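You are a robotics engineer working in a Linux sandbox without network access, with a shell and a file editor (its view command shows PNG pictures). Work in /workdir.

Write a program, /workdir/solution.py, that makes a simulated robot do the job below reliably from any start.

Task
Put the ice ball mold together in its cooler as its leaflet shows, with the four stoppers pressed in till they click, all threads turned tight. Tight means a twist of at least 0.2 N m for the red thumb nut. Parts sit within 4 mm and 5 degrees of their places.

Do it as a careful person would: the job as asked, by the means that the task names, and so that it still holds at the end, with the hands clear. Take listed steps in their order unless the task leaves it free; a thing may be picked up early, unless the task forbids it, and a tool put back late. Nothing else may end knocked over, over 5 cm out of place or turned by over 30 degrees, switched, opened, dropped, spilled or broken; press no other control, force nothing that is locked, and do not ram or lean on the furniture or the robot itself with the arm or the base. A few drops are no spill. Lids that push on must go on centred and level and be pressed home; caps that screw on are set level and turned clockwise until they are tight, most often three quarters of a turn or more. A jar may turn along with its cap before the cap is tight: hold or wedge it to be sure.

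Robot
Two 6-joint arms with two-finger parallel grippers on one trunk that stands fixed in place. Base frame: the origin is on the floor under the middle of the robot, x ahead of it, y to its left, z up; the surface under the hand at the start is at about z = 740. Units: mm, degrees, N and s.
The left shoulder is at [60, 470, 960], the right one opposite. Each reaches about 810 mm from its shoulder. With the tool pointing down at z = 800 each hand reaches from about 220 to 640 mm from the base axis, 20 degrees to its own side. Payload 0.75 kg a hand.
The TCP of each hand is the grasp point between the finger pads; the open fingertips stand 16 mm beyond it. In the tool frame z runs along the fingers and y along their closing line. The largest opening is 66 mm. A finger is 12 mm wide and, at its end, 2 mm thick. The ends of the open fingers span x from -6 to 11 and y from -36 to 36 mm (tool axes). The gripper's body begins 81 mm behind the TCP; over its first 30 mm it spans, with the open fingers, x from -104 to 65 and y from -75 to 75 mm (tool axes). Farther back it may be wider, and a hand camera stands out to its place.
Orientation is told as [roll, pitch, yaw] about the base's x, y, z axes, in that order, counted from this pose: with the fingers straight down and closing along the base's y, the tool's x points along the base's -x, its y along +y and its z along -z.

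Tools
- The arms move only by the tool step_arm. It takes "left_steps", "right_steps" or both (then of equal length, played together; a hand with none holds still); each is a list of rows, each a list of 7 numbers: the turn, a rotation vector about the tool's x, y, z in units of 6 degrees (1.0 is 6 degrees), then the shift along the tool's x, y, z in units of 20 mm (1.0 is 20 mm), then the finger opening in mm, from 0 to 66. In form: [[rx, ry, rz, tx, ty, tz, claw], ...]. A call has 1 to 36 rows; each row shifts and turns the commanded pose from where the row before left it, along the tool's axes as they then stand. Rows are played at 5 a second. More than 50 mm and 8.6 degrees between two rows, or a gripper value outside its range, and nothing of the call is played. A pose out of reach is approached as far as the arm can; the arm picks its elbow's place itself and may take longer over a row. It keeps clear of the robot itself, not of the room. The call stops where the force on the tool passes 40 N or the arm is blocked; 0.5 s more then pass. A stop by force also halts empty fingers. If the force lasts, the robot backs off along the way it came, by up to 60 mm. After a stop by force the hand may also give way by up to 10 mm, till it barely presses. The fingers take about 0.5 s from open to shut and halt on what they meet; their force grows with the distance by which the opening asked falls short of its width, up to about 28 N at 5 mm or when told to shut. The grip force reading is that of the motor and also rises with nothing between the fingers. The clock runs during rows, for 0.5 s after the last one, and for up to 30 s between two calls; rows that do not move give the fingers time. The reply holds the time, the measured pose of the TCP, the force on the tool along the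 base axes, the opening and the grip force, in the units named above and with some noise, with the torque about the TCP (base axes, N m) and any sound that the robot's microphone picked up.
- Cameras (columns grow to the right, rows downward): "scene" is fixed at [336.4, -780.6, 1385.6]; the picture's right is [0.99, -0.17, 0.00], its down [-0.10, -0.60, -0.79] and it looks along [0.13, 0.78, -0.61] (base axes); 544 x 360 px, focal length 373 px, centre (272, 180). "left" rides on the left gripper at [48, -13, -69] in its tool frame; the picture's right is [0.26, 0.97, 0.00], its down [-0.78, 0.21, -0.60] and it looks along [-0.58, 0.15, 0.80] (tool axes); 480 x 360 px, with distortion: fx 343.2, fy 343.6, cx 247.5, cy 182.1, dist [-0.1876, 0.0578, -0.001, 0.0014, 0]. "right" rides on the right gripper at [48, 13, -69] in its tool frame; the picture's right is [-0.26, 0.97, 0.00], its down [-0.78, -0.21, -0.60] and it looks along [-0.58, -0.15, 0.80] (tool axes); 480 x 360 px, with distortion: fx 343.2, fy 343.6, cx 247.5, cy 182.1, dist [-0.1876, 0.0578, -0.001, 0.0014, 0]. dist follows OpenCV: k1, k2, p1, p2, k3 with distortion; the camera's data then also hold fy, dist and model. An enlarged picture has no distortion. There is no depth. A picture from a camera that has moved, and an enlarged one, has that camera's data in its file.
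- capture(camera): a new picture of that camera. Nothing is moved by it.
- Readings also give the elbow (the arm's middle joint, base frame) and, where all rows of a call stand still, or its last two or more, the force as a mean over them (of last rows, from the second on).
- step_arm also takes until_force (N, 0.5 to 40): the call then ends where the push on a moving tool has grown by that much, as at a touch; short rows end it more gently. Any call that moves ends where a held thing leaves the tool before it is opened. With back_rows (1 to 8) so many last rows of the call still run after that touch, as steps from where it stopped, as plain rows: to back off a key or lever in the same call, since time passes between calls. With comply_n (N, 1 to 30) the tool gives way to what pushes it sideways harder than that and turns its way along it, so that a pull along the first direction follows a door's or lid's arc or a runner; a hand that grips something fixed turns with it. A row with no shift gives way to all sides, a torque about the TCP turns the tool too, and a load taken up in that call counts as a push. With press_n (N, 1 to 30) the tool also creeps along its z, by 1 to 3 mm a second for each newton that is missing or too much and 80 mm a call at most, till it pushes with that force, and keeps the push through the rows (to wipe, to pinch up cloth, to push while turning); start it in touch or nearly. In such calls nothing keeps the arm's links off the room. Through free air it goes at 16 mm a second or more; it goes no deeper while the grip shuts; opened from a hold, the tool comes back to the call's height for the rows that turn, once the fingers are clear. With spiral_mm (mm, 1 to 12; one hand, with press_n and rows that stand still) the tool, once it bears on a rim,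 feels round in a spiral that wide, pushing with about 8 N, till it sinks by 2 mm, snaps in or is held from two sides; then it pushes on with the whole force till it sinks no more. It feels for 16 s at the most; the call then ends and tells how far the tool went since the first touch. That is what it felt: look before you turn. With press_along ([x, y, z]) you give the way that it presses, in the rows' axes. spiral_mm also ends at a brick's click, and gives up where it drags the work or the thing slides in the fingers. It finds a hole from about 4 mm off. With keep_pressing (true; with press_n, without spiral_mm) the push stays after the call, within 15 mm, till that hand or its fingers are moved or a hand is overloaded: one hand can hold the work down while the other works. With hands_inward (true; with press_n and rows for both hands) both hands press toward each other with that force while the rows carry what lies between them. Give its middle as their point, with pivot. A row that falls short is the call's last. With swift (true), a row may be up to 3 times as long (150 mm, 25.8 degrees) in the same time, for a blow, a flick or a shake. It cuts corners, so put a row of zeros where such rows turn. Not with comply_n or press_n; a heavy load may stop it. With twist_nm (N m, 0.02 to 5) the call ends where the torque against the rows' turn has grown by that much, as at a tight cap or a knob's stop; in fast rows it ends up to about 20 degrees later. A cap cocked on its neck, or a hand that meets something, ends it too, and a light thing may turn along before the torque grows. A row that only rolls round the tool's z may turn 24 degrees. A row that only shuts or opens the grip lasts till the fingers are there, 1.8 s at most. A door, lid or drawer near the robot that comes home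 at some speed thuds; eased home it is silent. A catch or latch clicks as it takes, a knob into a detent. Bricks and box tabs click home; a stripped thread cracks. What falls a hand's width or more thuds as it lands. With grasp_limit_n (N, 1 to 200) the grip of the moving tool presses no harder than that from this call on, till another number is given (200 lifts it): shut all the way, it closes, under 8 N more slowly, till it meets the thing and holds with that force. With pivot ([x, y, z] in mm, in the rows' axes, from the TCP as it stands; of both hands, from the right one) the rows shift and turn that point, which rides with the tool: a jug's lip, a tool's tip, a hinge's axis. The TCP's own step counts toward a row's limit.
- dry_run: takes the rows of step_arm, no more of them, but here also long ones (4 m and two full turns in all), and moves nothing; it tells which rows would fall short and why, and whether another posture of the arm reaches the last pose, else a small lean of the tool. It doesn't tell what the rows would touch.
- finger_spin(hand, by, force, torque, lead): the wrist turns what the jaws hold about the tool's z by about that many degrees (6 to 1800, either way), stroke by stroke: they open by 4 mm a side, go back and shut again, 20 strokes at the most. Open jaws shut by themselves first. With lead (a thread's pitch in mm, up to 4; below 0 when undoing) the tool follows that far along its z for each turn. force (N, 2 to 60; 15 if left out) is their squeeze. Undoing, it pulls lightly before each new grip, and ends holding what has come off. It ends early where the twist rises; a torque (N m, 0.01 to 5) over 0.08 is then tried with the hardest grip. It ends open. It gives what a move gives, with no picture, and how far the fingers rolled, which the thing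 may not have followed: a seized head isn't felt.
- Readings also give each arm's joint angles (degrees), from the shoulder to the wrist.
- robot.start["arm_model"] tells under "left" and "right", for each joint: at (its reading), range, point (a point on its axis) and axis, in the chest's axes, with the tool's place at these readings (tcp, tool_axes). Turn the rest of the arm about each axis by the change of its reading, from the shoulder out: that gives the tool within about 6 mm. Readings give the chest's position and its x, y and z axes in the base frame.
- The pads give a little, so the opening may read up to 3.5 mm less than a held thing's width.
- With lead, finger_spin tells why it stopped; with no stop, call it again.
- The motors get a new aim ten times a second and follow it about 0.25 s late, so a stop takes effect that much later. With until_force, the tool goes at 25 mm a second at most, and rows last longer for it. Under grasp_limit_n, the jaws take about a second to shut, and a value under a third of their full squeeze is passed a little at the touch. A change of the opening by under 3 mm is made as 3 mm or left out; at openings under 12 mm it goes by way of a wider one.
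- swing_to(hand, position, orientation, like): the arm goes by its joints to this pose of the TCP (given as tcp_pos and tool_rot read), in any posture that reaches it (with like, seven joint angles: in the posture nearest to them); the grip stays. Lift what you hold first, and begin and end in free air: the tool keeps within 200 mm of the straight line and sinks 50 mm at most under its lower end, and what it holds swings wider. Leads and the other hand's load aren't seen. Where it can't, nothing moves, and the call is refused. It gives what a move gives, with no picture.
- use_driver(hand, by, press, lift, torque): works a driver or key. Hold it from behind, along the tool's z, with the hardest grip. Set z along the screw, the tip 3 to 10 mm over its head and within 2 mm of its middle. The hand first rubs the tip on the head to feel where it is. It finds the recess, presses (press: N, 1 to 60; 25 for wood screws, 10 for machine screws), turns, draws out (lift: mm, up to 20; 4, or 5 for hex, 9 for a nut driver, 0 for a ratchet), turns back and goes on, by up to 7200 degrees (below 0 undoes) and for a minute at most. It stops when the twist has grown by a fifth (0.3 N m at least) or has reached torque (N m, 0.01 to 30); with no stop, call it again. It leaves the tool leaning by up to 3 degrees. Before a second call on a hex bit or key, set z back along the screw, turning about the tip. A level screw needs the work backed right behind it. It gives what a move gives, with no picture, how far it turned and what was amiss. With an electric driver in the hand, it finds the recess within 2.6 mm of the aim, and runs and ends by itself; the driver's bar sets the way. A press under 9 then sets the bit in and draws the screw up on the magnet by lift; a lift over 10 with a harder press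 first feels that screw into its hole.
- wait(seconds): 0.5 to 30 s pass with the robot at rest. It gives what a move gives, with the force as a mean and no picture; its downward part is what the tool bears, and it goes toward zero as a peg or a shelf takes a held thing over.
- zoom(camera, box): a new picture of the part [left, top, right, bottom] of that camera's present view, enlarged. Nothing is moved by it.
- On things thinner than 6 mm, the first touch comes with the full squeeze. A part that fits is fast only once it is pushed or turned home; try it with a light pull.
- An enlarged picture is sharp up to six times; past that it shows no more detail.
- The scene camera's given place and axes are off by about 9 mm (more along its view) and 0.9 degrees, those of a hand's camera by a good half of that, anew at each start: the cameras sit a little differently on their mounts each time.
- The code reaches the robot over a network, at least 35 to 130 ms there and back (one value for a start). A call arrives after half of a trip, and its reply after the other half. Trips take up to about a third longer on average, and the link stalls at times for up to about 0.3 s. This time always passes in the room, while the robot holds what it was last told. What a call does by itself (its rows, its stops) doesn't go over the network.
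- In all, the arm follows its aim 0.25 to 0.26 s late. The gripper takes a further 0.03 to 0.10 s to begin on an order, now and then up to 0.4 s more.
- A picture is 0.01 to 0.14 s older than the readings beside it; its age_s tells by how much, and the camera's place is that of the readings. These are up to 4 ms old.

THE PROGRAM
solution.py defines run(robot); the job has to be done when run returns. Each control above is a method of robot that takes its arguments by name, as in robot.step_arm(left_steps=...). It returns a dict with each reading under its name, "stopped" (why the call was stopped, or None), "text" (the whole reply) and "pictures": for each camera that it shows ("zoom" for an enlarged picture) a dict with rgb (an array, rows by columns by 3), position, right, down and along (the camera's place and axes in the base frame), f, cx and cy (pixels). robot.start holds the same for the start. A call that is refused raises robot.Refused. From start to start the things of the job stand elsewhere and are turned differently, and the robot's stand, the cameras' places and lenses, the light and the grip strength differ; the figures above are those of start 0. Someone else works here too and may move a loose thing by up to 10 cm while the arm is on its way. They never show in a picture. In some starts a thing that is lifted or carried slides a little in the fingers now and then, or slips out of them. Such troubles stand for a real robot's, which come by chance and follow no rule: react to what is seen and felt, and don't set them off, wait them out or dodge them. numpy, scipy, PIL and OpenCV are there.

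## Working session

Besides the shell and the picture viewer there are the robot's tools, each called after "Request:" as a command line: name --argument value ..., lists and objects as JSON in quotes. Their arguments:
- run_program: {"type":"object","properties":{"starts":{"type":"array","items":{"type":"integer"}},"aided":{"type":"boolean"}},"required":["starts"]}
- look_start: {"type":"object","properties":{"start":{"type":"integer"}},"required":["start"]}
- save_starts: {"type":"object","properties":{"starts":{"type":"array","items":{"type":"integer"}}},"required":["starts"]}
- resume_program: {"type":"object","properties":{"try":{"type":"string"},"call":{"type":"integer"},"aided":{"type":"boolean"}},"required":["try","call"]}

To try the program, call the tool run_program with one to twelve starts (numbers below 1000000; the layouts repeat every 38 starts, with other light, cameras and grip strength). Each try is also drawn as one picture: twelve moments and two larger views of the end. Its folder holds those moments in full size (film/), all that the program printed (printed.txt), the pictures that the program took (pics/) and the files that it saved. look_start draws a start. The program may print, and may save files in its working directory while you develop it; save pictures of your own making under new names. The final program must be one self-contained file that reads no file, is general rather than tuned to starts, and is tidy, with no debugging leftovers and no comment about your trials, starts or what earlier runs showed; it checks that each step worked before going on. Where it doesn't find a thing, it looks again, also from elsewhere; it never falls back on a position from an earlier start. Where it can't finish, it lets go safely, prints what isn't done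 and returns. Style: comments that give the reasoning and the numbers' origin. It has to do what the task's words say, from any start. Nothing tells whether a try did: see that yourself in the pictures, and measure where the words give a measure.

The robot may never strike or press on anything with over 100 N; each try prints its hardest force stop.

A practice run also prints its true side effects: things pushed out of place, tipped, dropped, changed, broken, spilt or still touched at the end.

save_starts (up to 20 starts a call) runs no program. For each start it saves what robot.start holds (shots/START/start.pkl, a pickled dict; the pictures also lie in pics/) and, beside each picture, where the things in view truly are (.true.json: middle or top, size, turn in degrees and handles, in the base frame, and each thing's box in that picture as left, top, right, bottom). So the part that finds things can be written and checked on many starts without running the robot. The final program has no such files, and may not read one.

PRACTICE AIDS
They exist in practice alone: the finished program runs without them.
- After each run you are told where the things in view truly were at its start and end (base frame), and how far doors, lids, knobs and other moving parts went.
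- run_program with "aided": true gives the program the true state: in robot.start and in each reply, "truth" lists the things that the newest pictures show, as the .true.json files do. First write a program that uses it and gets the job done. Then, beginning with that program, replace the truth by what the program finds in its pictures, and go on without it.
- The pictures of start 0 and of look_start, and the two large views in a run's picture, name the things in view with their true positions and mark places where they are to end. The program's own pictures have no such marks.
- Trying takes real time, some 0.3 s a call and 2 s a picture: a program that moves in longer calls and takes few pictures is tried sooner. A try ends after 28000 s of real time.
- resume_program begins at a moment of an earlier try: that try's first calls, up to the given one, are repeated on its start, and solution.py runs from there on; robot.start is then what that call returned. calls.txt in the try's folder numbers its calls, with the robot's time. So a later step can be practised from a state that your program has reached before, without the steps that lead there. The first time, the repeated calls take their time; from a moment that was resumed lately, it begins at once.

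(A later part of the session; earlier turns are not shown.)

```bash
cd /workdir/dev && cat src/40_view.py; cat dbg.py shim.py show.py st.py lg; ls ../ ../runs | head -80
```

```text
# ----------------------------------------------------------------------------
# Pictures. Colour tells roughly where a thing is; its edges tell exactly.
# ----------------------------------------------------------------------------


def ramp(value, none, full):
    return np.clip((value - none) / (full - none), 0, 1)


class View:
    """One picture without distortion. Points are given in the camera's axes."""

    def __init__(self, picture):
        self.f = picture["f"]
        self.centre = np.array([picture["cx"], picture["cy"]]) - 0.5
        self.image = cv2.GaussianBlur(np.asarray(picture["rgb"], np.float32), (0, 0), 0.7)
        self.size = np.array(self.image.shape[1::-1])
        self.clear = np.zeros(self.image.shape[:2], np.uint8)
        self.clear[4:-4, 4:-4] = 1
        self.clear[max(int(self.centre[1] + 0.44 * self.f), 0):] = 0   # the camera's own housing

    def project(self, points):
        return self.f * points[..., :2] / np.maximum(points[..., 2:], 1.0) + self.centre

    def blank(self, layer, points, margin):
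        """Clears what a convex body hides in a layer, and `margin` pixels round it."""
        points = points[points[:, 2] > 5]
        if len(points) > 2:
            hull = cv2.convexHull(np.clip(self.project(points), -2e4, 2e4).astype(np.int32))
            cv2.fillConvexPoly(layer, hull, 0)
            cv2.polylines(layer, [hull], True, 0, 2 * int(margin) + 1)

    @staticmethod
    def sample(layer, pixels, how=cv2.INTER_LINEAR):
        grid = np.clip(pixels, -2e4, 2e4).astype(np.float32)
        if grid.ndim == 3:
            return cv2.remap(layer, grid, None, how, borderMode=cv2.BORDER_REPLICATE)
        return View.sample(layer, grid[None], how)[0] if len(grid) else layer[0, :0]

    @cached_property
    def colours(self):
        """For each colour, how much each pixel looks like it (0 to 1).

        The limits are log ratios to green, which shade and exposure leave alone. They lie
        midway between the kit's colours and the wood's, which is at about 0.27 and -0.32.
        """
        log = np.log(cv2.GaussianBlur(self.image, (0, 0), 0.7) + 8)
        light, red, blue = log[..., 1], log[..., 0] - log[..., 1], log[..., 2] - log[..., 1]
        warm = red - blue
        wood = (abs(red - 0.27) < 0.2) & (abs(blue + 0.34) < 0.2) & (warm > 0.3) & (light > 4.3)
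        enough = wood.mean() > 0.05
        bright = light - (np.median(light[wood]) if enough else 5.0)
        wood_warm = np.clip(np.median(warm[wood]), 0.48, 0.75) if enough else 0.7
        neutral = ramp(warm - wood_warm, -0.22, -0.34) * ramp(red, -0.2, -0.1)
        teal = ramp(red, -0.04, -0.14) * ramp(blue, -0.2, -0.1) * ramp(blue, 0.26, 0.18)
        return {"teal": teal,
                "blue": ramp(red, -0.1, -0.2) * ramp(blue, 0.14, 0.24),
                "red": ramp(red, 0.38, 0.52) * ramp(red + blue, 0.15, 0.35),
                "orange": (ramp(warm + 0.3 * ramp(self.image[..., 0], 235, 252), 0.85, 1.1)
                           * ramp(red + blue, 0.3, 0.1) * ramp(bright + red, -0.9, -0.5)),
                "white": neutral * ramp(bright, -0.3, 0.05),
                "grey": neutral * ramp(bright, -0.7, -0.4) * ramp(bright, 0.55, 0.25),
                "black": ramp(warm, 0.6, 0.4) * ramp(red, -0.2, -0.1) * ramp(bright, -0.05, -0.35),
                "wood": np.float32((abs(red - 0.22) < 0.24) & (abs(blue + 0.34) < 0.26) & (warm > 0.2))}

    @cached_property
    def grain(self):
        """Edge directions as doubled angles, so that light-to-dark and dark-to-light agree."""
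        dx, dy = (cv2.Sobel(self.image, -1, *order) / 8 for order in ((1, 0), (0, 1)))
        xx, yy, xy = (np.einsum("ijk,ijk->ij", a, b) for a, b in ((dx, dx), (dy, dy), (dx, dy)))
        weight = self.clear / (xx + yy + 100)
        return cv2.GaussianBlur(np.dstack([(xx - yy) * weight, 2 * xy * weight]), (0, 0), 2)

    def best_shift(self, pixels, normals, colour, reach):
        """The shift within reach that lays an outline on edges with the colour just inside."""
        keep = np.linspace(0, len(pixels) - 1, min(len(pixels), 80)).astype(int)
        pixels, normals = pixels[keep], normals[keep]
        steps = np.linspace(-reach, reach, 2 * min(int(reach / 2) + 1, 20) + 1)
        shifts = np.dstack(np.meshgrid(steps, steps)).reshape(-1, 2)
        moved = pixels + shifts[:, None]
        nx, ny = normals.T
        score = np.einsum("ijk,kj->i", self.sample(self.grain, moved), [nx * nx - ny * ny, 2 * nx * ny])
        inside, outside = (self.sample(self.colours[colour], moved + d * normals) for d in (-3, 3))
        score += 0.1 * ((inside - outside) * self.sample(self.clear, moved)).sum(axis=1)
        return shifts[np.argmax(score / len(pixels) - 0.02 * (norm(shifts, axis=1) / reach) ** 2)]

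    def edges_across(self, pixels, normals, reach):
        """The four strongest edges within reach along each normal: offsets and weights."""
        steps = np.arange(-reach - 1, reach + 1.01, 0.5)
        lines = pixels[:, None] + steps[:, None] * normals[:, None]
        along = normals[:, None, ::-1] * (1, -1)
        profile = sum(self.sample(self.image, lines + a * along, cv2.INTER_CUBIC)
                      for a in (-1.5, 0, 1.5)) / 3
        slope = norm(profile[:, 2:] - profile[:, :-2], axis=2)
        before, here, after = slope[:, :-2], slope[:, 1:-1], slope[:, 2:]
        peak = (here > before) & (here >= after)
        offset = steps[2:-2] + peak * (before - after) / np.minimum(before - 2 * here + after, -1e-6) / 4
        # A slope of 5 grey levels a pixel is about twice the cameras' grain.
        weight = peak * here ** 2 / (here ** 2 + 25) * here / (slope.max(1, keepdims=True) + 1e-6)
        best = np.argsort(-weight, axis=1)[:, :4]
        return np.take_along_axis(offset, best, 1), np.take_along_axis(weight, best, 1)


# The part of the table that the hands can get at, as spans of x and y.
WORKSPACE = ((230, 800), (-650, 650))


def likely_places(glance, kind, ground):
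    """Poses, best first, where a picture shows a kind's colour in the shape of its footprint.

    The colour is laid onto the levels of the body's bottom and top: only the footprint has it
    on both.
    """
    view, cell = glance.view, 4.0
    xs, ys = (np.arange(low, high, cell) for low, high in WORKSPACE)
    layer = view.clear * (view.colours[kind.colour] - 0.5)
    carved = np.min([view.sample(layer, glance.grid(xs, ys, ground + z)) for z in kind.levels], axis=0)
    yaws = np.arange(0, 180 if kind.body.longer else 90, 6) if kind.period else [0]
    scores = np.array([cv2.filter2D(carved, -1, footprint(kind, yaw, cell),
                                    borderType=cv2.BORDER_CONSTANT) for yaw in yaws])
    best, places = scores.max(axis=0), []
    while best.max() > 0.3 and len(places) < 2 * KIT[kind] + 1:
        i, j = np.unravel_index(best.argmax(), best.shape)
        places.append(pose((xs[i], ys[j], ground), UP * yaws[scores[:, i, j].argmax()]))
        cv2.circle(best, (int(j), int(i)), int(1.6 * kind.radius / cell), 0, -1)
    return places


def likely_board(glances, kind, near):
    """A board's pose within 60 mm of a point, roughly square to the table.

    It is only a little lighter than the table, so its rim is summed over all pictures.
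    """
    cell, half = 2.0, int(kind.shape.reach / 2)
    xs, ys = (centre + cell * np.arange(-half - 30, half + 31) for centre in near[:2])
    total = count = 0.0
    for glance in glances:
        view, pixels = glance.view, glance.grid(xs, ys, TABLE + BOARD)
        bare = cv2.erode(view.sample(view.clear * view.colours["wood"], pixels), np.ones((5, 5)))
        light = np.log(view.sample(view.image, pixels)[..., 1] + 8)
        total, count = total + bare * np.tanh(np.array(np.gradient(light)) / 0.06), count + bare
    slopes, yaws, scores = np.float32(total / (count + 1)), np.arange(80, 100.1, 0.5), []
    x, y = np.mgrid[-half:half + 1, -half:half + 1] * cell
    for yaw in yaws:
        beyond = kind.body.radius_of(apply(rot_z(-yaw), np.dstack([x, y, 0 * x]))) - kind.radius
        rim = np.float32(np.gradient(ramp(beyond, 1, -1)))
        scores.append(sum(cv2.matchTemplate(a, b, cv2.TM_CCORR) for a, b in zip(slopes, rim)))
    k, i, j = np.unravel_index(np.argmax(scores), np.shape(scores))
    return pose((xs[i + half], ys[j + half], TABLE), UP * yaws[k])


def likely_front(glances, behind):
    """The x of the table's front edge: the strongest step of colour on which all pictures agree."""
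    xs, ys = np.arange(TRUNK_FRONT + 50, behind, 1.5), np.arange(-400, 400, 4.0)
    total = count = 0.0
    for glance in glances:
        view, pixels = glance.view, glance.grid(xs, ys, TABLE)
        shown = cv2.erode(view.sample(view.clear, pixels), np.ones((5, 3)))[..., None]
        light = np.log(view.sample(view.image, pixels) + 8)
        total, count = total + shown * np.tanh(np.gradient(light, axis=0) / 0.06), count + shown
    return xs[norm(np.mean(total / (count + 1), axis=1), axis=1).argmax()]


@lru_cache(maxsize=None)
def footprint(kind, yaw, cell):
    """A filter that gives the mean over a footprint less the mean over a band round it."""
    n = int((kind.shape.reach + 16) / cell) if kind.period else int(kind.radius / cell) + 3
    x, y = np.mgrid[-n:n + 1, -n:n + 1] * cell
    points = apply(rot_z(-yaw), np.dstack([x, y, 0 * x]))
    beyond = kind.body.radius_of(points) - kind.radius
    inside, band = beyond <= 0, beyond <= 3 * cell
    for sweep in kind.shape.sweeps:
        if sweep.bore:
            inside &= sweep.distance(points) < 0
    band &= ~inside
    inside &= beyond > -40
    return (inside / inside.sum() - band / band.sum()).astype(np.float32)


class Sighting:
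    """A solid's pose before the camera, found by laying its edges on those of the picture.

    `spread` is the covariance of the guess, and `others` are the solids that may hide this
    one. Afterwards `share` is how much of the outline is in view and `extent` the same in
    pixels, `support` how much of that lies on edges, `fill` how much of it has the colour
    inside, and `information` the inverse covariance that the picture alone gives to `step`,
    the way from the guess to `pose`.
    """

    def __init__(self, view, shape, colour, guess, spread, others=(), within=np.inf,
                 first_reach=12):
        self.view, self.shape, self.colour, self.others = view, shape, colour, others
        self.pose, self.step, self.information = guess, np.zeros(6), np.zeros((6, 6))
        self.extent = self.share = self.support = self.fill = self.surprise = 0.0
        self.searched = False
        if not self._choose_edges():
            return
        pixels, normals, J = self._lay_out()
        reach = 3 * np.sqrt(np.mean(np.sum(J @ spread * J, axis=1)))
        scale = view.f / norm(apply(guess, shape.middle))
        if reach > max(6, 3 * scale):
            self.searched = True
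            middle = np.repeat([apply(guess, shape.point[self.index].mean(axis=0))], 2, axis=0)
            M = self._jacobian(middle, np.eye(2))
            gain = spread @ M.T @ np.linalg.inv(M @ spread @ M.T + np.eye(2))
            self.step = gain @ view.best_shift(pixels[self.outline], normals[self.outline],
                                               colour, min(reach, 90, within * scale))
            reach = 2 * np.sqrt(np.mean(np.sum(J @ (spread - gain @ M @ spread) * J, axis=1)))
        # The models are true to about 0.25 mm, and an edge is found to about 0.6 pixels.
        self.blur = max(0.6, 0.25 * scale)
        stiffness = np.linalg.inv(spread)
        reach = np.clip(reach, 5 * self.blur, max(first_reach, 15 * self.blur))
        for reach in np.geomspace(reach, 3 * self.blur, 2 + int(reach / self.blur / 7)):
            self.pose = nudged(guess, self.step)
            if norm(difference(self.pose, self.chosen_at)) > 3 and not self._choose_edges():
                return
            self._improve(stiffness, reach)
        self.pose = nudged(guess, self.step)
        self.surprise = self.step @ stiffness @ self.step
        self._judge()

    def _choose_edges(self):
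        """Spreads points over the edges that are in view; tells whether there are enough."""
        view, shape, T = self.view, self.shape, self.pose
        eye = inv(T)[:3, 3]
        index, outline = shape.facing(eye)
        points = apply(T, shape.point[index])
        sideways = norm(np.cross(shape.direction[index], unit(shape.point[index] - eye)), axis=1)
        run = np.cumsum(shape.length[index] * sideways * view.f / norm(points, axis=1))
        shown = view.sample(view.clear, view.project(points)) * (points[:, 2] > 20) > 0
        spacing = max(2.5, np.diff(run, prepend=0)[shown].sum() / 250, run[-1] / 800)
        keep = np.flatnonzero(np.diff(run // spacing, prepend=0))
        keep = keep[~shape.hides(shape.point[index[keep]] + 0.5 * shape.outward[index[keep]], eye)]
        whole = outline[keep].sum()
        keep = keep[shown[keep]]
        for other, back in self.others:
            if len(keep):
                keep = keep[~other.hides(apply(back, points[keep] - 2 * unit(points[keep])), back[:3, 3])]
        self.index, self.outline, self.spacing, self.chosen_at = index[keep], outline[keep], spacing, T
        self.share = self.outline.sum() / whole if self.outline.sum() >= 10 else 0.0
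        self.extent = self.share * whole * spacing
        return self.share > 0

    def _jacobian(self, points, normals):
        """How far each point's picture moves along its normal for a step of the pose."""
        slant = -np.sum(normals * points[:, :2], axis=1) / points[:, 2]
        shift = self.view.f / points[:, 2:] * np.column_stack([normals, slant])
        return np.hstack([shift, np.cross(points - self.pose[:3, 3], shift) * RAD])

    def _lay_out(self):
        points = apply(self.pose, self.shape.point[self.index])
        pixels = self.view.project(points)
        along, out = (self.view.project(points + 0.1 * way[self.index] @ self.pose[:3, :3].T) - pixels
                      for way in (self.shape.direction, self.shape.outward))
        normals = unit(along)[:, ::-1] * (1, -1)
        normals[np.sum(normals * out, axis=1) < 0] *= -1
        return pixels, normals, self._jacobian(points, normals)

    def _improve(self, stiffness, reach):
        """Least squares in which each point's pull is shared out among the edges near it."""
        pixels, normals, J = self._lay_out()
        offsets, weights = self.view.edges_across(pixels, normals, reach)
        if reach > 4 * self.blur:
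            inside = pixels[:, None] + (offsets[..., None] - 2.5) * normals[:, None]
            coloured = self.view.sample(self.view.colours[self.colour], inside)
            weights *= np.where(self.outline[:, None], 0.3 + 0.7 * coloured, 0.4)
        else:
            # Where the model's edges run close together, a picture's edge is the nearer one's.
            apart = pixels - pixels[:, None]
            across = np.einsum("ijk,ik->ij", apart, normals)
            beside = ((np.square(apart).sum(axis=2) - across ** 2 < (0.7 * self.spacing) ** 2)
                      & (abs(normals @ normals.T) > 0.9))
            for side in (1, -1):
                nearest = np.where(beside & (side * across > 0.8), side * across, 99).min(axis=1)
                weights *= ramp(nearest[:, None] / 2 - side * offsets, -0.3, 0.3)
        offsets += (J @ self.step)[:, None]
        for width in np.geomspace(reach / 2, max(reach / 5, self.blur), 6):
            miss = offsets - (J @ self.step)[:, None]
            pull = weights * np.exp(-0.5 * (miss / width) ** 2)
            # Neighbouring points err together, so about four of them count as one.
            pull /= (pull.sum(axis=1, keepdims=True) + 0.1) * 4 * width * self.blur
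            self.information = J.T @ (J * pull.sum(axis=1, keepdims=True))
            self.step = self.step + np.linalg.solve(
                self.information + stiffness, J.T @ (pull * miss).sum(axis=1) - stiffness @ self.step)

    def _judge(self):
        view = self.view
        pixels, normals, _ = self._lay_out()
        offsets, weights = view.edges_across(pixels, normals, 3 * self.blur)
        self.match = (weights * np.exp(-0.5 * (offsets / (1.5 * self.blur)) ** 2)).max(axis=1)
        # An outline that has the thing itself behind it may not show at all.
        eye = inv(self.pose)[:3, 3]
        beside = (self.shape.point + self.shape.outward)[self.index]
        backed = self.shape.hides(beside + 200 * unit(beside - eye), eye)
        counts = self.outline * np.where(backed, 0.1, 1)
        self.support = np.average(self.match, weights=counts)
        inside = pixels - (2 + self.blur) * normals
        self.fill = np.average(view.sample(view.colours[self.colour], inside), weights=counts)

    @property
    def ample(self):
        return self.share > 0.35 or self.extent > 500

    @property
    def credible(self):
        """Good enough for a thing that is known to be about there."""
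        if self.searched:
            return self.ample and self.support > 0.6 and self.fill > 0.3 and self.surprise < 25
        return ((self.share > 0.08 or self.extent > 120) and self.surprise < 25
                and self.support > (0.5 if self.fill > 0.3 else 0.6))

    @property
    def convincing(self):
        """Good enough for a thing that may as well be elsewhere."""
        return self.support + self.fill / 2 > 1.05 and self.fill > 0.35 and self.surprise < 25

    def merit(self):
        """How much edge and colour this pose explains, to compare it with others of the same solid."""
        if not self.share:
            return -np.inf
        view = self.view
        corners = view.project(apply(self.pose, self.shape.point[::7]))
        low, high = corners.min(axis=0), corners.max(axis=0)
        pixels = low + (high - low) * (np.mgrid[:24, :24].reshape(2, -1).T + 0.5) / 24
        far = 2000 * np.column_stack([(pixels - view.centre) / view.f, np.ones(len(pixels))])
        back = inv(self.pose)
        pixels = pixels[self.shape.hides(apply(back, far), back[:3, 3])]
        area = np.sum((2 * view.sample(view.colours[self.colour], pixels) - 1)
                      * view.sample(view.clear, pixels)) * np.prod(high - low) / 24 ** 2
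        return np.sum(self.match - 0.4) * self.spacing + 8 * np.sqrt(max(area, 0))


import pickle, time, sys, os
np.set_printoptions(precision=2, suppress=True, linewidth=200)
def overlay(g,rgb,k=1):
    im=cv2.resize(np.ascontiguousarray(rgb),None,fx=k,fy=k,interpolation=cv2.INTER_CUBIC); w=g.world; back=inv(g.camera); K=[(t,back@w.where(t)) for t in w.known() if g.in_frame(t)]
    for t,T in K:
        s=Sighting.__new__(Sighting); s.view,s.shape,s.pose=g.view,t.shape,T; s.others=[(o.shape,inv(U)) for o,U in K if o is not t and o.kind not in BOARDS and norm(U[:3,3]-T[:3,3])<t.shape.reach+o.shape.reach+60]
        s._choose_edges(); U=g.view.project(apply(T,t.shape.point[s.index]))
        for u,o in zip(U,s.outline): cv2.circle(im,tuple(np.round((u+0.5)*k-0.5).astype(int).tolist()),0 if k<2 else 1,((0,255,0) if t.seen else (255,0,0)) if o else (255,0,255),-1)
    cs,_=cv2.findContours(cv2.resize(g.view.clear,None,fx=k,fy=k),cv2.RETR_LIST,cv2.CHAIN_APPROX_SIMPLE); cv2.drawContours(im,cs,-1,(255,255,0),1)
    return im
def _kind(name): return next(k for k in globals().values() if isinstance(k,Kind) and k.name==name)
def _shape(name): return _kind(name).shape
Kind.__reduce__=lambda s:(_kind,(s.name,))
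def _sq(name,q): return _shape(name) if q==1 else Shape(*_shape(name).sweeps,squash=q)
Shape.__reduce__=lambda s:(_sq,(next(k.name for k in globals().values() if isinstance(k,Kind) and k.body is s.sweeps[0]),s.scale[1]))
def flute(g,t,Ns=(24,)):
    T=g.world.where(t); T=pose(T[:3,3]); a=np.arange(0,360,1.)*RAD; out=np.c_[np.cos(a),np.sin(a),0*a]; eye=apply(inv(T),g.camera[:3,3]); v=0
    for z in (8,10,12):
        px=g.view.project(apply(inv(g.camera)@T,12.7*out+UP*z)); v=v+np.log(g.view.sample(g.view.image,px)[:,0]+8)
    wt=np.clip(out@unit(eye*(1,1,0))-.6,0,1); v=v-np.convolve(np.r_[v[-7:],v,v[:7]],np.ones(15)/15,'valid')
    c=[np.sum(wt*v*np.exp(1j*N*a))/wt.sum() for N in Ns]
    return [(round(abs(x),3),round(np.angle(x)/RAD/N,1)) for x,N in zip(c,Ns)]
def tipdepth(g,t):
    """height of the rod's far top edge over the bore's near rim, in the vertical plane through the axis"""
    T=pose(g.world.where(t)[:3,3]); eye=apply(inv(T),g.camera[:3,3])-UP*15; side=unit(np.cross(UP,eye)); xs=np.linspace(-.6,.6,7); zs=np.arange(5,26,.01)
    im=View.sample(g.view.image,g.view.project(apply(inv(g.camera)@T,xs[None,:,None]*side+zs[:,None,None]*UP)),cv2.INTER_CUBIC).mean(1); k=eye[2]/norm(eye[:2])
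    G=np.gradient(cv2.GaussianBlur(im[:,1:2],(1,0),0,sigmaY=8)[:,0])
    def edge(z,s):
        m=abs(zs-z)<1.1; v=np.clip(s*G[m]-.5*(s*G[m]).max(),0,None); return (v*zs[m]).sum()/v.sum()
    return edge(15.6+2.05*k,-1)-2.05*k-(edge(15-4.1*k,1)+4.1*k)

# ---- dev shim
import json, traceback, glob, re
START=int((re.findall(r'start(\d+)',os.getcwd())+['1'])[0])
cv2.setNumThreads(1)
class Rec:
    def __init__(s,robot): s.r=robot; s.start=robot.start; s.Refused=robot.Refused; s.n=0; s.log=[]; s.t=0; s.truth=robot.start.get('truth')
    def __getattr__(s,name):
        if name.startswith('__'): raise AttributeError(name)
        def f(**kw):
            s.n+=1; r=getattr(s.r,name)(**kw); s.t=r.get('t',s.t); s.last=r; s.truth=r.get('truth') or s.truth
            s.log.append((name,kw,{k:v for k,v in r.items() if k!='pictures'}))
            extra={k:v for k,v in r.items() if not k.startswith(('left','right','chest')) and k not in('t','text','pictures','truth','stops so far') and not k.startswith('stopped ') and v is not None and (not hasattr(v,'__len__') or len(v))}
            if extra and name!='zoom': say('  [%s]'%name,extra)
            return r
        return f
REC=None; LOG=None
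def say(*a):
    global LOG
    if REC is None: return print(*a) if 'v=1' in sys.argv else None
    LOG=LOG or open('log.txt','w'); print('%4d %4.0f'%(REC.n,REC.t),*a,file=LOG,flush=True)
_pic0=Arm.picture; _sight0=Glance.sight
def _sg(self,t,within=np.inf):
    f=_sight0(self,t,within); s=f[0]
    if within==np.inf and s.share>.3 and (s.support<.5 or s.fill<.3 or s.surprise>25): say('    miss %s share %.2f sup %.2f fill %.2f sur %.0f'%(t,s.share,s.support,s.fill,s.surprise))
    return f
Glance.sight=_sg
def _picture(self,*a,**k):
    p=_pic0(self,*a,**k); os.makedirs('g',exist_ok=True); w=self.world; c=w.cov; w.cov=c.astype(np.float32); before=pickle.dumps(w); w.cov=c
    pickle.dump((before,self.hand,{k:(cv2.imencode('.jpg',v,[cv2.IMWRITE_JPEG_QUALITY,97,cv2.IMWRITE_JPEG_SAMPLING_FACTOR,cv2.IMWRITE_JPEG_SAMPLING_FACTOR_444])[1] if k=='rgb' else v) for k,v in p.items()}),open('g/%04d.pkl'%REC.n,'wb'))
    return p
Arm.picture=_picture
Arm.__getstate__=lambda s:{k:v for k,v in s.__dict__.items() if k!='robot'}
def dump(w):
    for t in w.known(): T=w.where(t); say('   ',t,T[:3,3],round(heading(T[:,0]),1),round(lean_of(T),1))

_play0=Arm.play
def _play(self,path,rest=0,push=0.,**o):
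    q0=self.joints.copy(); known=self.aim_known; b=self.bias.copy(); _play0(self,path,rest,push,**o)
    if path and REC: pickle.dump(dict(n=REC.n,hand=self.hand,q0=q0,path=np.array(path),aim=inverse(self.hand,self.aim),q=self.joints.copy(),push=push,rest=rest,known=known,bias=b,load=self.load and self.load.kind.name,F=self.reply[self.hand+'_ft_force']),open('moves.pkl','ab'))
Arm.play=_play
# show.py RUN START [calls... | a-b] : replays pictures with the current code and draws the estimates
import sys,glob; from lib import *; from util import *
def load(f):
    b,h,p=pickle.load(open(f,'rb')); p['rgb']=cv2.imdecode(p['rgb'],1); w=pickle.loads(b); w.cov=w.cov.astype(float); w.__dict__.setdefault('rear',None); return w,h,p
def files(run,start,sel=()):
    fs=sorted(glob.glob('/workdir/runs/%03d_start%s/g/*.pkl'%(int(run),start))); n=lambda f:int(f[-8:-4]); out=[]
    for s in sel:
        a,_,b=s.partition('-'); out+=[f for f in fs if int(a)<=n(f)<=int(b or a)]
    return out if sel else fs
if __name__=='__main__':
    opt=dict(a.split('=') for a in sys.argv if '=' in a); A=[a for a in sys.argv if '=' not in a]; ims=[]; k=float(opt.get('k',1))
    for f in files(A[1],A[2],A[3:]):
        w,h,p=load(f); g=Glance(w,h,p)
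        if opt.get('v'): print(f[-8:-4])
        if not opt.get('pre'): g.track_all()
        if opt.get('s'): g.search(*PARTS)
        im=cv2.resize(p['rgb'],None,fx=k,fy=k,interpolation=cv2.INTER_CUBIC) if opt.get('raw') else overlay(g,p['rgb'],k); cv2.putText(im,f[-8:-4]+h[0],(3,14),0,.5,(255,255,0)); ims.append(im)
    sheet(ims,int(opt.get('c',min(len(ims),4 if k<=1 else 2))))
def rectify(g,rgb,T,xr,zr,k=20):
    """picture laid on the plane through T's z axis that faces the camera; grid every mm (ticks)"""
    eye=apply(inv(T),g.camera[:3,3]); side=unit(np.cross(UP,eye)); xs=np.arange(xr[0],xr[1],1/k); zs=np.arange(zr[1],zr[0],-1/k)
    P=xs[None,:,None]*side+zs[:,None,None]*UP; im=View.sample(rgb,g.view.project(apply(inv(g.camera)@T,P)),cv2.INTER_CUBIC).copy()
    for x in range(int(xr[0]),int(xr[1])+1):
        for z in range(int(zr[0]),int(zr[1])+1):
            cv2.circle(im,(int((x-xr[0])*k),int((zr[1]-z)*k)),2 if x%5==0 and z%5==0 else 0,(0,0,255) if x or z else (0,0,0),-1)
    return im,90-np.arccos(unit(eye)[2])/RAD
# st.py RUN : per start, tries of each insert, the rest's miss, wrench strokes, final heights
import sys,glob,re,numpy as np
for d in sorted(glob.glob('/workdir/runs/%03d_start*'%int(sys.argv[1]))):
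    out=[]; n=0; kind=''; W=[]; H=[]; press=False
    for l in open(d+'/log.txt'):
        if 'cpu ' in l: break
        if ' plan ' in l: n=0; kind=re.search(r'plan (.*?) (left|right)',l)[1].split()[-1][:3]
        if ' above ' in l: n+=1
        if ' rests ' in l:
            v=[float(x) for x in re.findall(r'-?\d+\.\d*',l.split('[')[1])]
            z=v[1]-{'nut':5.9,'sto':1.3,'hoo':3}.get(kind,0)
            if n>1 or v[0]>1.3 or abs(z)>1 or v[2]>2: out.append('%s@%s x%d %s'%(kind,l.split()[0],n,v))
        if 'wrench' in l: v=[float(x) for x in re.findall(r'-?\d+\.\d*',l.split('[')[1])]; W.append('%d:%.2f'%(len(v),max(v)))
        if 'pressing' in l: press=True
        if press and 'height' in l: H.append(re.findall(r'-?\d+\.\d*',l.split('[')[1])[1])
        if 'SETBACK' in l: out.append('!'+l.split()[0]+l.split('SETBACK')[1][:60].strip('\n'))
        if 'unsettled' in l: out.append('uns@'+l.split()[0])
    print(d.split('start')[1],'; '.join(out),'\n     W',' '.join(W),'| H',' '.join(H[1::2]))
#!/bin/sh
# lg RUN START [pattern to drop]
grep -vE "sees|miss |down |load |try |height |press |above |stops so far|${3:-zzzz}" /workdir/runs/$(printf %03d $1)_start$2/log.txt | sed '/cpu /q' | cut -c1-190
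../:
dev
pics
runs
shots
solution.py
start0

../runs:
002_start1
004_start10
005_start1
006_start0
006_start22
007_start0
007_start1
007_start34
007_start8
008_start1
008_start8
009_start1
010_start1
011_start1
012_start1
013_start1
014_start1
014_start7
015_start1
015_start7
016_start104
016_start39
016_start43
016_start45
016_start52
016_start60
016_start69
016_start78
017_start104
017_start7
018_start1
018_start8
019_start8
020_start8
021_start8
022_start8
023_start8
024_start1
024_start11
025_start1
026_start1
027_start1
028_start1
029_start1
030_start1
031_start1
032_start1
033_start13
033_start2
033_start28
033_start31
034_start114
034_start116
034_start117
034_start127
034_start131
034_start142
034_start145
034_start8
035_start155
035_start156
035_start159
035_start164
035_start165
035_start167
035_start171
035_start173
035_start175
035_start177
035_start178
035_start188
```

```bash
cd /workdir/dev && export OMP_NUM_THREADS=1 OPENBLAS_NUM_THREADS=1 && python st.py 35; df -h /workdir | tail -1
```

```text
155 !76 the fingers didn't close on the cooler; car@183 x2 [1.25, 0.24, 0.06] 
     W 13:0.10 13:0.07 13:0.06 13:0.17 13:0.09 6:0.37 6:0.42 | H 0.13 0.13 0.08 0.08 0.13
156 pan@120 x1 [1.14, -1.39, 1.3]; uns@835; uns@937 
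     W 13:0.09 13:0.07 13:0.07 13:0.08 6:0.45 13:0.10 6:0.54 6:0.50 | H 0.05 0.06 0.15 -0.13 0.65
159 pan@121 x1 [0.76, 0.17, 2.81]; car@166 x2 [0.18, -0.01, 0.13]; hoo@1116 x3 [0.35, 0.27, 0.32] 
     W 13:0.18 13:0.12 13:0.19 13:0.13 7:0.53 7:0.30 11:0.41 6:0.41 6:0.46 | H -0.18 -0.04 0.05 0.12 -0.04
164 hoo@1039 x2 [1.18, 3.49, 0.09] 
     W 13:0.12 13:0.09 13:0.41 6:0.51 6:0.57 | H 0.18 -0.06 0.14 0.01 0.15
165 !118 the water pan doesn't sit in its place; car@170 x2 [0.49, 0.09, 0.04]; uns@956 
     W 13:0.15 13:0.07 13:0.33 13:0.38 13:0.30 13:0.08 6:0.39 10:0.38 6:0.39 6:0.40 | H 0.21 -0.05 0.18 0.13 0.41
167 !99 the fingers didn't close on the cooler; !149 the water pan doesn't sit in its place; car@235 x5 [0.91, 0.22, 0.1]; hoo@1162 x3 [0.68, 3.63, 0.16] 
     W 13:0.24 13:0.14 13:0.44 13:0.11 12:0.47 13:0.34 6:0.42 6:0.41 | H 0.1 0.07 0.22 -0.09 0.46
171 !302 the dome isn't where it was; uns@422; uns@939; !940 the left arm stopped: stopped in row 1 (left hand): the for; hoo@1093 x1 [1.56, 2.93, 0.5] 
     W 13:0.13 13:0.18 7:0.33 13:0.24 6:0.42 8:0.40 13:0.35 6:0.42 6:0.39 | H -0.07 -0.13 0.09 0.01 0.2
173 pan@118 x1 [1.47, 0.15, 0.26] 
     W 13:0.11 13:0.12 13:0.23 7:0.43 6:0.43 6:0.43 | H 0.12 -0.01 0.16 -0.09 0.49
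175 pan@121 x1 [1.9, -0.14, 0.5]; !121 the water pan doesn't sit in its place; sto@768 x1 [0.43, 0.05, 1.27]; sto@801 x1 [2.67, 7.25, 4.96]; !801 the stopper doesn't sit in its place; uns@895; sto@937 x1 [2.83, 4.08, 2.27]; !937 the stopper doesn't sit in its place 
     W 13:0.24 13:0.29 13:0.12 6:0.38 6:0.44 | H 0.12 0.15 0.14 0.01 0.53
177 !157 the water pan doesn't go into its place; !171 the water pan isn't where it was; !181 the water pan isn't where it was; !187 the water pan isn't where it was; !202 the left arm stopped: stopped in row 6 (left hand): the for; !209 the water pan isn't where it was; !223 the left arm stopped: stopped in row 6 (left hand): the for; !234 the left arm stopped: stopped in row 7 (left hand): the for; !245 the left arm stopped: stopped in row 6 (left hand): the for 
     W  | H 
178  
     W 13:0.15 13:0.05 13:0.13 13:0.09 10:0.42 6:0.34 6:0.44 | H 0.02 -0.09 0.19 0.11 0.54
188  
     W 13:0.12 13:0.26 6:0.48 13:0.06 13:0.18 6:0.54 9:0.40 6:0.45 6:0.53 | H -0.08 0.02 0.13 0.11 0.46
/dev/vda        252G  5.8G   76G   8% /
```

```bash
cd /workdir/dev && awk '/checkpoint.* 3 /{p=1} /checkpoint.* 4 /{p=0} p' ../runs/035_start167/log.txt | grep -v "stops so far" | cut -c1-150 | head -80
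```

```text
 152  297 == checkpoint 152 3 setting a carrier in its place
 152  297 plan carrier right 0.8 [ 554.2  -257.14  747.4 ] 0 lean 0 0 to [385.46 -46.24 779.79] 0
 160  313    took carrier gap 12.9 [ 0.17 -0.31 -0.92 -0.15 -0.03  0.13]
 162  315    load carrier True gap 12.9 [ 0.5   0.22 -0.38 -0.34 -0.15  0.14]
 164  319    load carrier True gap 12.9 [-0.2  -0.09  0.23  0.14 -0.01 -0.  ]
 165  319      left sees True 1 / 2
 166  319      right sees True 0 / 2
 170  323      left sees True 1 / 2
 171  323      right sees True 0 / 2
 172  324    above [ 0.09 -0.07 -1.56 -0.02 -0.01  0.07]
 173  325    down 12.5 0 [ 0.9   0.37  1.43  0.33 -0.12  0.01]
 174  326    down 6.2 0 [ 1.03  0.81  2.97  0.36 -0.05 -0.02]
 175  328    down 6.2 3 [ 1.2   0.44  1.72  0.3  -0.09 -0.11]
 176  329    down 0.0 0 [ 1.28  0.51  7.98  0.32 -0.11 -0.11]
 177  330    down 0.0 3 [ 1.43  0.74  7.88  0.37 -0.16 -0.1 ]
 178  332    down 0.0 6 [ 1.53  0.84  7.9   0.47 -0.26 -0.17]
 182  335     miss carrier share 0.76 sup 0.46 fill 0.97 sur 5
 182  335     miss carrier share 0.76 sup 0.46 fill 0.96 sur 5
 182  335      left sees False 1 / 2
 183  335      right sees True 1 / 2
 188  340    above [ 0.69  0.73  0.24  0.21 -0.17 -0.15]
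 189  341    down 12.5 0 [ 0.32  0.72  2.15  0.13 -0.27 -0.18]
 190  342    down 12.5 3 [ 0.07  0.47  1.05  0.1  -0.25 -0.16]
 191  344    down 6.2 0 [ 1.14  2.1   4.1   0.53 -0.5  -0.13]
 192  345    down 6.2 3 [ 0.71  1.34  2.33  0.32 -0.34 -0.15]
 193  346    down 6.2 6 [ 0.71  1.34  2.33  0.32 -0.34 -0.15]
 196  348     miss carrier share 0.69 sup 0.42 fill 0.97 sur 4
 196  348     miss carrier share 0.68 sup 0.42 fill 0.97 sur 4
 196  348      left sees False 1 / 2
 197  348      right sees True 0 / 2
 202  353    above [-0.58  0.29 -0.66  0.02 -0.01  0.17]
 203  354    down 12.5 0 [-1.39 -1.02 -1.17 -0.28  0.11 -0.15]
 204  355    down 6.2 0 [-0.6  -0.25  2.22 -0.11  0.03 -0.02]
 205  356    down 6.2 3 [-0.52 -0.12  2.21  0.11 -0.1   0.06]
 206  357    down 6.2 6 [-0.52 -0.12  2.21  0.11 -0.1   0.06]
 209  359     miss carrier share 0.50 sup 0.45 fill 0.91 sur 8
 209  359     miss carrier share 0.51 sup 0.45 fill 0.90 sur 9
 209  359      left sees False 1 / 2
 210  359      right sees True 0 / 2
 214  364    above [ 0.75  0.22  0.59  0.06 -0.16 -0.27]
 215  365    down 12.5 0 [ 1.13  1.59  4.9   0.39 -0.37 -0.15]
 216  366    down 12.5 3 [ 1.53  2.05  3.96  0.52 -0.57  0.  ]
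 217  367    down 12.5 6 [ 0.95  1.28  4.04  0.29 -0.44 -0.07]
 220  369      left sees True 1 / 2
 221  369      right sees True 0 / 2
 224  372    above [ 0.15 -0.9  -1.62 -0.2   0.05 -0.07]
 225  373    down 12.5 0 [ 0.31 -0.62  2.17 -0.13 -0.05 -0.16]
 226  374    down 12.5 3 [-0.49 -0.99 -2.51 -0.16  0.09  0.01]
 227  376    down 6.2 0 [ 0.48  0.14  0.72  0.06 -0.08 -0.03]
 228  377    down 0.0 0 [-0.19 -0.99  0.5  -0.06 -0.06 -0.05]
 229  378    down 0.0 3 [-0.19 -0.99  0.5  -0.06 -0.06 -0.05]
 230  379    down 0.0 6 [-0.2  -0.99  0.41 -0.06 -0.06 -0.05]
 234  384      left sees True 1 / 2
 235  384      right sees True 1 / 2
 235  384    rests False [0.91 0.22 0.1 ]
```

```bash
cd /workdir/dev && awk '/checkpoint.* 2 /{p=1} p' ../runs/035_start177/log.txt | grep -vE "stops so far|try " | cut -c1-150 | head -50; export OMP_NUM_THREADS=1; python show.py 35 177 100-125 c=4
```

```text
  86  187 == checkpoint 86 2 setting a water pan in its place
  86  187 plan water pan left 4.1 [435.58 -74.37 747.44] 1 lean 26 25 to [386.17 107.4  749.99] 0
  94  202    took water pan gap 11.2 [-0.67  0.23 -1.31  0.2   0.03  0.29]
  96  204    load water pan False gap 11.2 [0. 0. 0. 0. 0. 0.]
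 100  219    load water pan False gap 11.2 [0. 0. 0. 0. 0. 0.]
 101  219      right sees True 1 / 1
 102  219      left sees False 0 / 1
 104  221      right sees True 1 / 1
 105  221      left sees False 0 / 1
 106  222    above [-0.49 -0.1  -1.66  0.11  0.14  0.11]
 107  224    down 42.5 0 [-0.04 -0.7   1.43 -0.18 -0.2   0.14]
 108  226    down 31.9 0 [ 0.89 -1.25  4.15 -0.2  -0.39  0.14]
 109  227    down 31.9 3 [ 0.6  -0.82  1.71 -0.08 -0.29  0.14]
 110  228    down 21.2 0 [ 0.63 -0.93  4.04 -0.07 -0.16  0.07]
 111  230    down 21.2 3 [ 0.64 -0.88  1.1  -0.29 -0.28  0.04]
 112  231    down 10.6 0 [ 0.71  0.26  7.32  0.2  -0.16 -0.02]
 113  233    down 10.6 3 [ 0.77  0.36  7.2   0.22 -0.27 -0.02]
 114  234    down 10.6 6 [ 0.77  0.46  7.06  0.3  -0.36 -0.11]
 117  237     miss water pan share 0.52 sup 0.32 fill 0.17 sur 5
 117  237     miss water pan share 0.51 sup 0.27 fill 0.14 sur 4
 117  237      right sees False 1 / 1
 118  237      left sees False 0 / 1
 120  239    above [-0.3  -0.04 -0.27 -0.14  0.02 -0.  ]
 121  240    down 42.5 0 [ 0.26 -0.12 -0.19 -0.03 -0.11  0.1 ]
 122  242    down 31.9 0 [ 0.26 -0.18  0.52 -0.12  0.03 -0.08]
 123  244    down 21.2 0 [ 0.39 -0.51  0.79 -0.1  -0.01  0.03]
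 124  245    down 10.6 0 [ 0.86 -1.14  9.2  -0.27 -0.18  0.14]
 125  247    down 10.6 3 [ 1.04 -1.12  9.21 -0.31 -0.34  0.13]
 126  249    down 10.6 6 [ 1.12 -1.11  9.22 -0.31 -0.35  0.13]
 129  251     miss water pan share 0.49 sup 0.44 fill 0.13 sur 6
 129  251     miss water pan share 0.49 sup 0.43 fill 0.13 sur 6
 129  251      right sees False 1 / 1
 130  251      left sees False 0 / 1
 130  251    above [ 0.42  0.48 -0.97  0.21  0.06  0.26]
 131  253    down 42.5 0 [ 1.05 -0.54  1.72 -0.17 -0.12  0.05]
 132  255    down 31.9 0 [ 0.9   0.11  0.46 -0.12 -0.   -0.2 ]
 133  256    down 21.2 0 [ 0.59  0.5  -1.01  0.12  0.04  0.05]
 134  258    down 10.6 0 [ 0.96  0.13  7.33  0.14 -0.33  0.16]
 135  260    down 10.6 3 [ 0.96  0.13  7.33  0.14 -0.33  0.16]
 136  261    down 10.6 6 [ 0.95  0.14  7.24  0.14 -0.33  0.16]
 139  264     miss water pan share 0.52 sup 0.64 fill 0.10 sur 3
 139  264     miss water pan share 0.52 sup 0.65 fill 0.10 sur 3
 139  264      right sees False 1 / 1
 140  264      left sees False 0 / 1
 140  264    above [-0.14  0.63 -0.79  0.35  0.17  0.22]
 141  265    down 42.5 0 [ 0.31 -0.76  1.36 -0.33 -0.08  0.05]
 142  267    down 31.9 0 [ 0.28 -0.67  0.26 -0.17  0.07  0.03]
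 143  269    down 21.2 0 [ 1.22 -1.1   0.52 -0.24 -0.26  0.26]
 144  270    down 10.6 0 [ 1.48 -0.94  9.09 -0.19 -0.33  0.17]
 145  272    down 10.6 3 [ 1.64 -0.92  9.17 -0.14 -0.51  0.11]
```

View /workdir/dev/v/a.png

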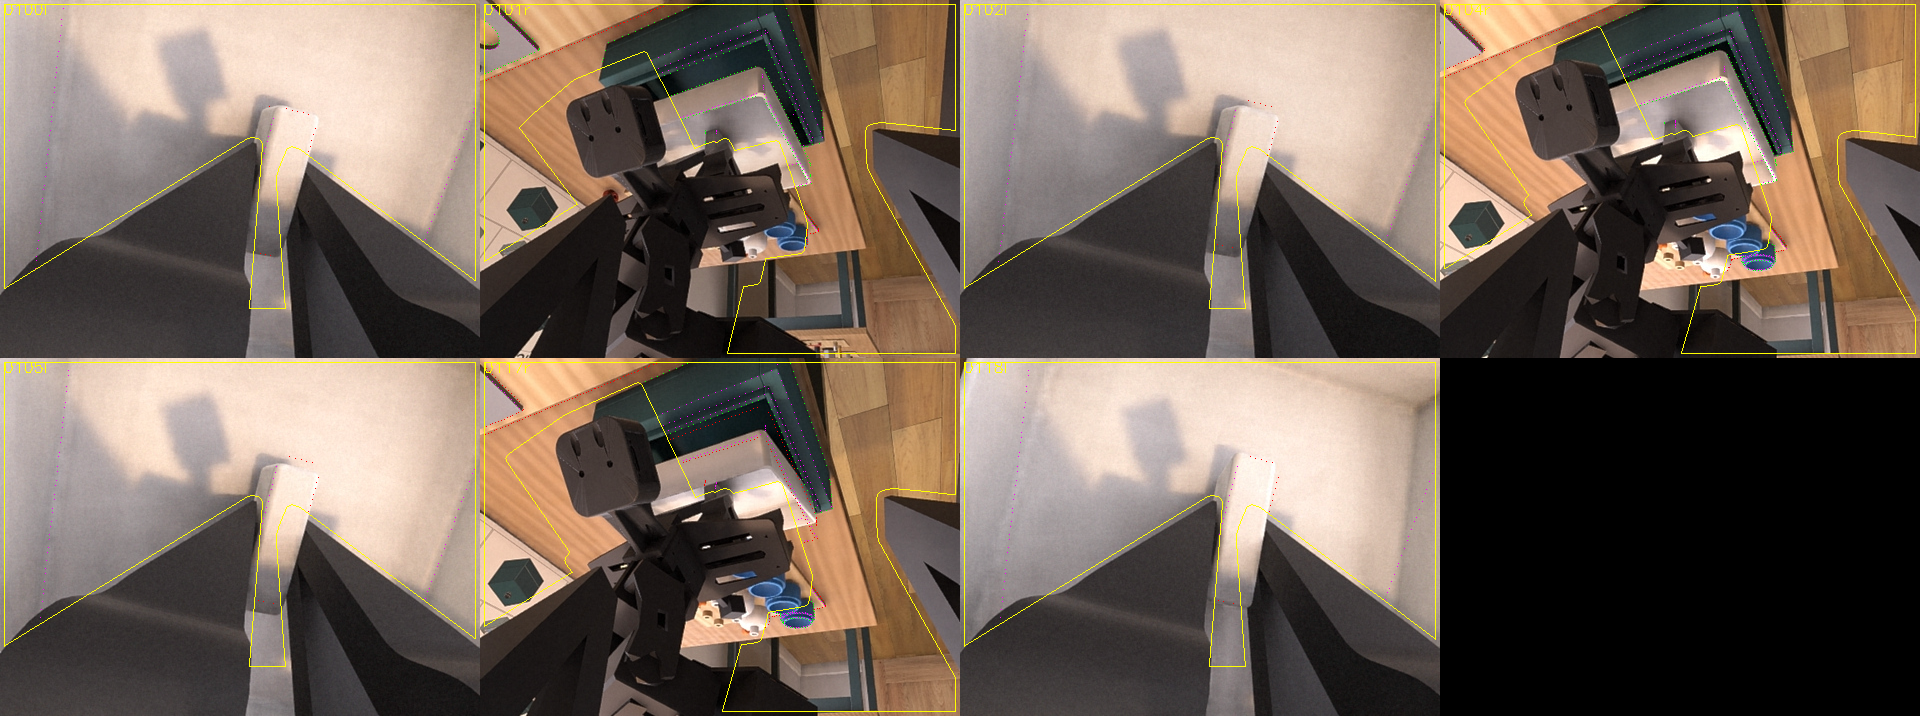

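```bash
cd /workdir/dev && export OMP_NUM_THREADS=1; for p in "155 66 84" "167 88 106" "165 112 120" "167 144 152" "175 116 124" "171 926 942"; do set -- $p; echo "== $1"; awk -v a=$2 -v b=$3 '$1>=a && $1<=b' ../runs/035_start$1/log.txt | grep -vE "stops so far|try " | cut -c1-170; done
```

```text
== 155
  66  152     miss stopper share 1.00 sup 0.30 fill 0.50 sur 1
  66  152     miss stopper share 1.00 sup 0.37 fill 0.69 sur 8
  66  152     miss stopper share 1.00 sup 0.43 fill 0.62 sur 3
  66  152     miss stopper share 1.00 sup 0.43 fill 0.62 sur 1
  66  152     miss stopper share 1.00 sup 0.34 fill 0.48 sur 4
  66  152     miss stopper share 1.00 sup 0.33 fill 0.43 sur 3
  66  152    locate stopper [566.04 367.92 745.5 ] (array([567.4 , 367.6 , 748.07]), 90)
  66  152 == checkpoint 66 1 fetching the cooler
  71  168     miss cooler share 0.32 sup 0.07 fill 0.66 sur 0
  71  168     miss dome share 0.61 sup 0.23 fill 0.84 sur 0
  71  168     miss dome share 0.41 sup 0.44 fill 1.00 sur 0
  71  168     miss thumb nut share 0.35 sup 0.83 fill 0.00 sur 1
  71  168     miss cooler share 0.32 sup 0.07 fill 0.66 sur 0
  71  168    follow 100 100 [0. 0. 0. 0. 0. 0.]
  71  168     miss thumb nut share 0.35 sup 0.83 fill 0.00 sur 1
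  71  168     miss dome share 0.42 sup 0.45 fill 1.00 sur 0
  71  168     miss dome share 0.63 sup 0.23 fill 0.84 sur 0
  71  168     miss cooler share 0.34 sup 0.07 fill 0.62 sur 0
  76  174    took cooler gap 0.0 [-1.69 -1.   -2.84 -0.15  0.48 -0.14]
  76  174 SETBACK the fingers didn't close on the cooler
  81  183     miss cooler share 1.00 sup 0.34 fill 0.41 sur 8
  81  183     miss cooler share 1.00 sup 0.34 fill 0.41 sur 8
  81  183     miss cooler share 1.00 sup 0.33 fill 0.40 sur 4
  81  183     miss cooler share 1.00 sup 0.33 fill 0.40 sur 4
  81  183    follow 100 100 [0. 0. 0. 0. 0. 0.]
  81  183     miss cooler share 1.00 sup 0.24 fill 0.41 sur 6
== 167
  93  201    follow 100 100 [0. 0. 0. 0. 0. 0.]
  99  208    took cooler gap 0.0 [-0.49 -0.19 -2.27  0.08 -0.11  0.15]
  99  208 SETBACK the fingers didn't close on the cooler
 104  218     miss cooler share 0.98 sup 0.16 fill 0.37 sur 2
 104  218     miss cooler share 0.98 sup 0.16 fill 0.37 sur 2
 104  218     miss cooler share 0.88 sup 0.42 fill 0.63 sur 8
 104  218     miss cooler share 0.88 sup 0.42 fill 0.63 sur 8
 104  218    follow 100 100 [0. 0. 0. 0. 0. 0.]
 104  218     miss cooler share 0.98 sup 0.15 fill 0.37 sur 1
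== 165
 112  228    down 0.0 3 [ 0.15 -0.27 -0.47  0.24 -0.01 -0.01]
 113  229    down 0.0 6 [ 0.08 -0.3  -0.43  0.15  0.12 -0.03]
 117  233      left sees False 1 / 1
 118  233      right sees False 0 / 1
 118  233    rests True [ 0.27 -0.44  0.2 ]
 118  233 SETBACK the water pan doesn't sit in its place
== 167
 144  284    down 0.0 6 [ 0.16 -0.89 -0.44 -0.11  0.01  0.14]
 148  288      left sees False 1 / 1
 149  288     miss water pan share 0.36 sup 0.44 fill 0.66 sur 1
 149  288      right sees False 1 / 1
 149  288    rests True [ 0.84 -0.4   0.23]
 149  288 SETBACK the water pan doesn't sit in its place
 152  297 == checkpoint 152 3 setting a carrier in its place
 152  297 plan carrier right 0.8 [ 554.2  -257.14  747.4 ] 0 lean 0 0 to [385.46 -46.24 779.79] 0
== 175
 116  219    down 0.0 6 [ 1.24 -1.09 -0.22  0.05 -0.25  0.37]
 120  224      left sees False 1 / 1
 121  224      right sees False 1 / 1
 121  224    rests True [ 1.9  -0.14  0.5 ]
 121  224 SETBACK the water pan doesn't sit in its place
 124  234 == checkpoint 124 3 setting a carrier in its place
 124  234 plan carrier right 1.3 [ 598.09 -178.6   747.9 ] 0 lean 15 15 to [396.99  16.69 779.88] 0
== 171
 928 1338      right sees True 4 / 16
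 929 1338      left sees True 8 / 16
 929 1338    rests False [0.28 1.38 0.06]
 929 1338 == checkpoint 929 21 setting a stopper in its place
 929 1338 plan stopper left 10.0 [521.55 305.83 756.11] 90 lean 1 5 to [390.   186.59 756.  ] -90
 934 1351     miss stopper share 1.00 sup 0.42 fill 0.55 sur 13
 934 1351     miss stopper share 1.00 sup 0.42 fill 0.55 sur 13
 939 1356    unsettled 2.3790815945797474
 940 1357   [step_arm] {'stopped': 'stopped in row 1 (left hand): the force on the tool passed its limit at 45 N (the readings are from after the stop); the commanded pos
 940 1357 SETBACK the left arm stopped: stopped in row 1 (left hand): the force on the tool passed its limit at 45 N (the readings are from after the stop); the commanded
```

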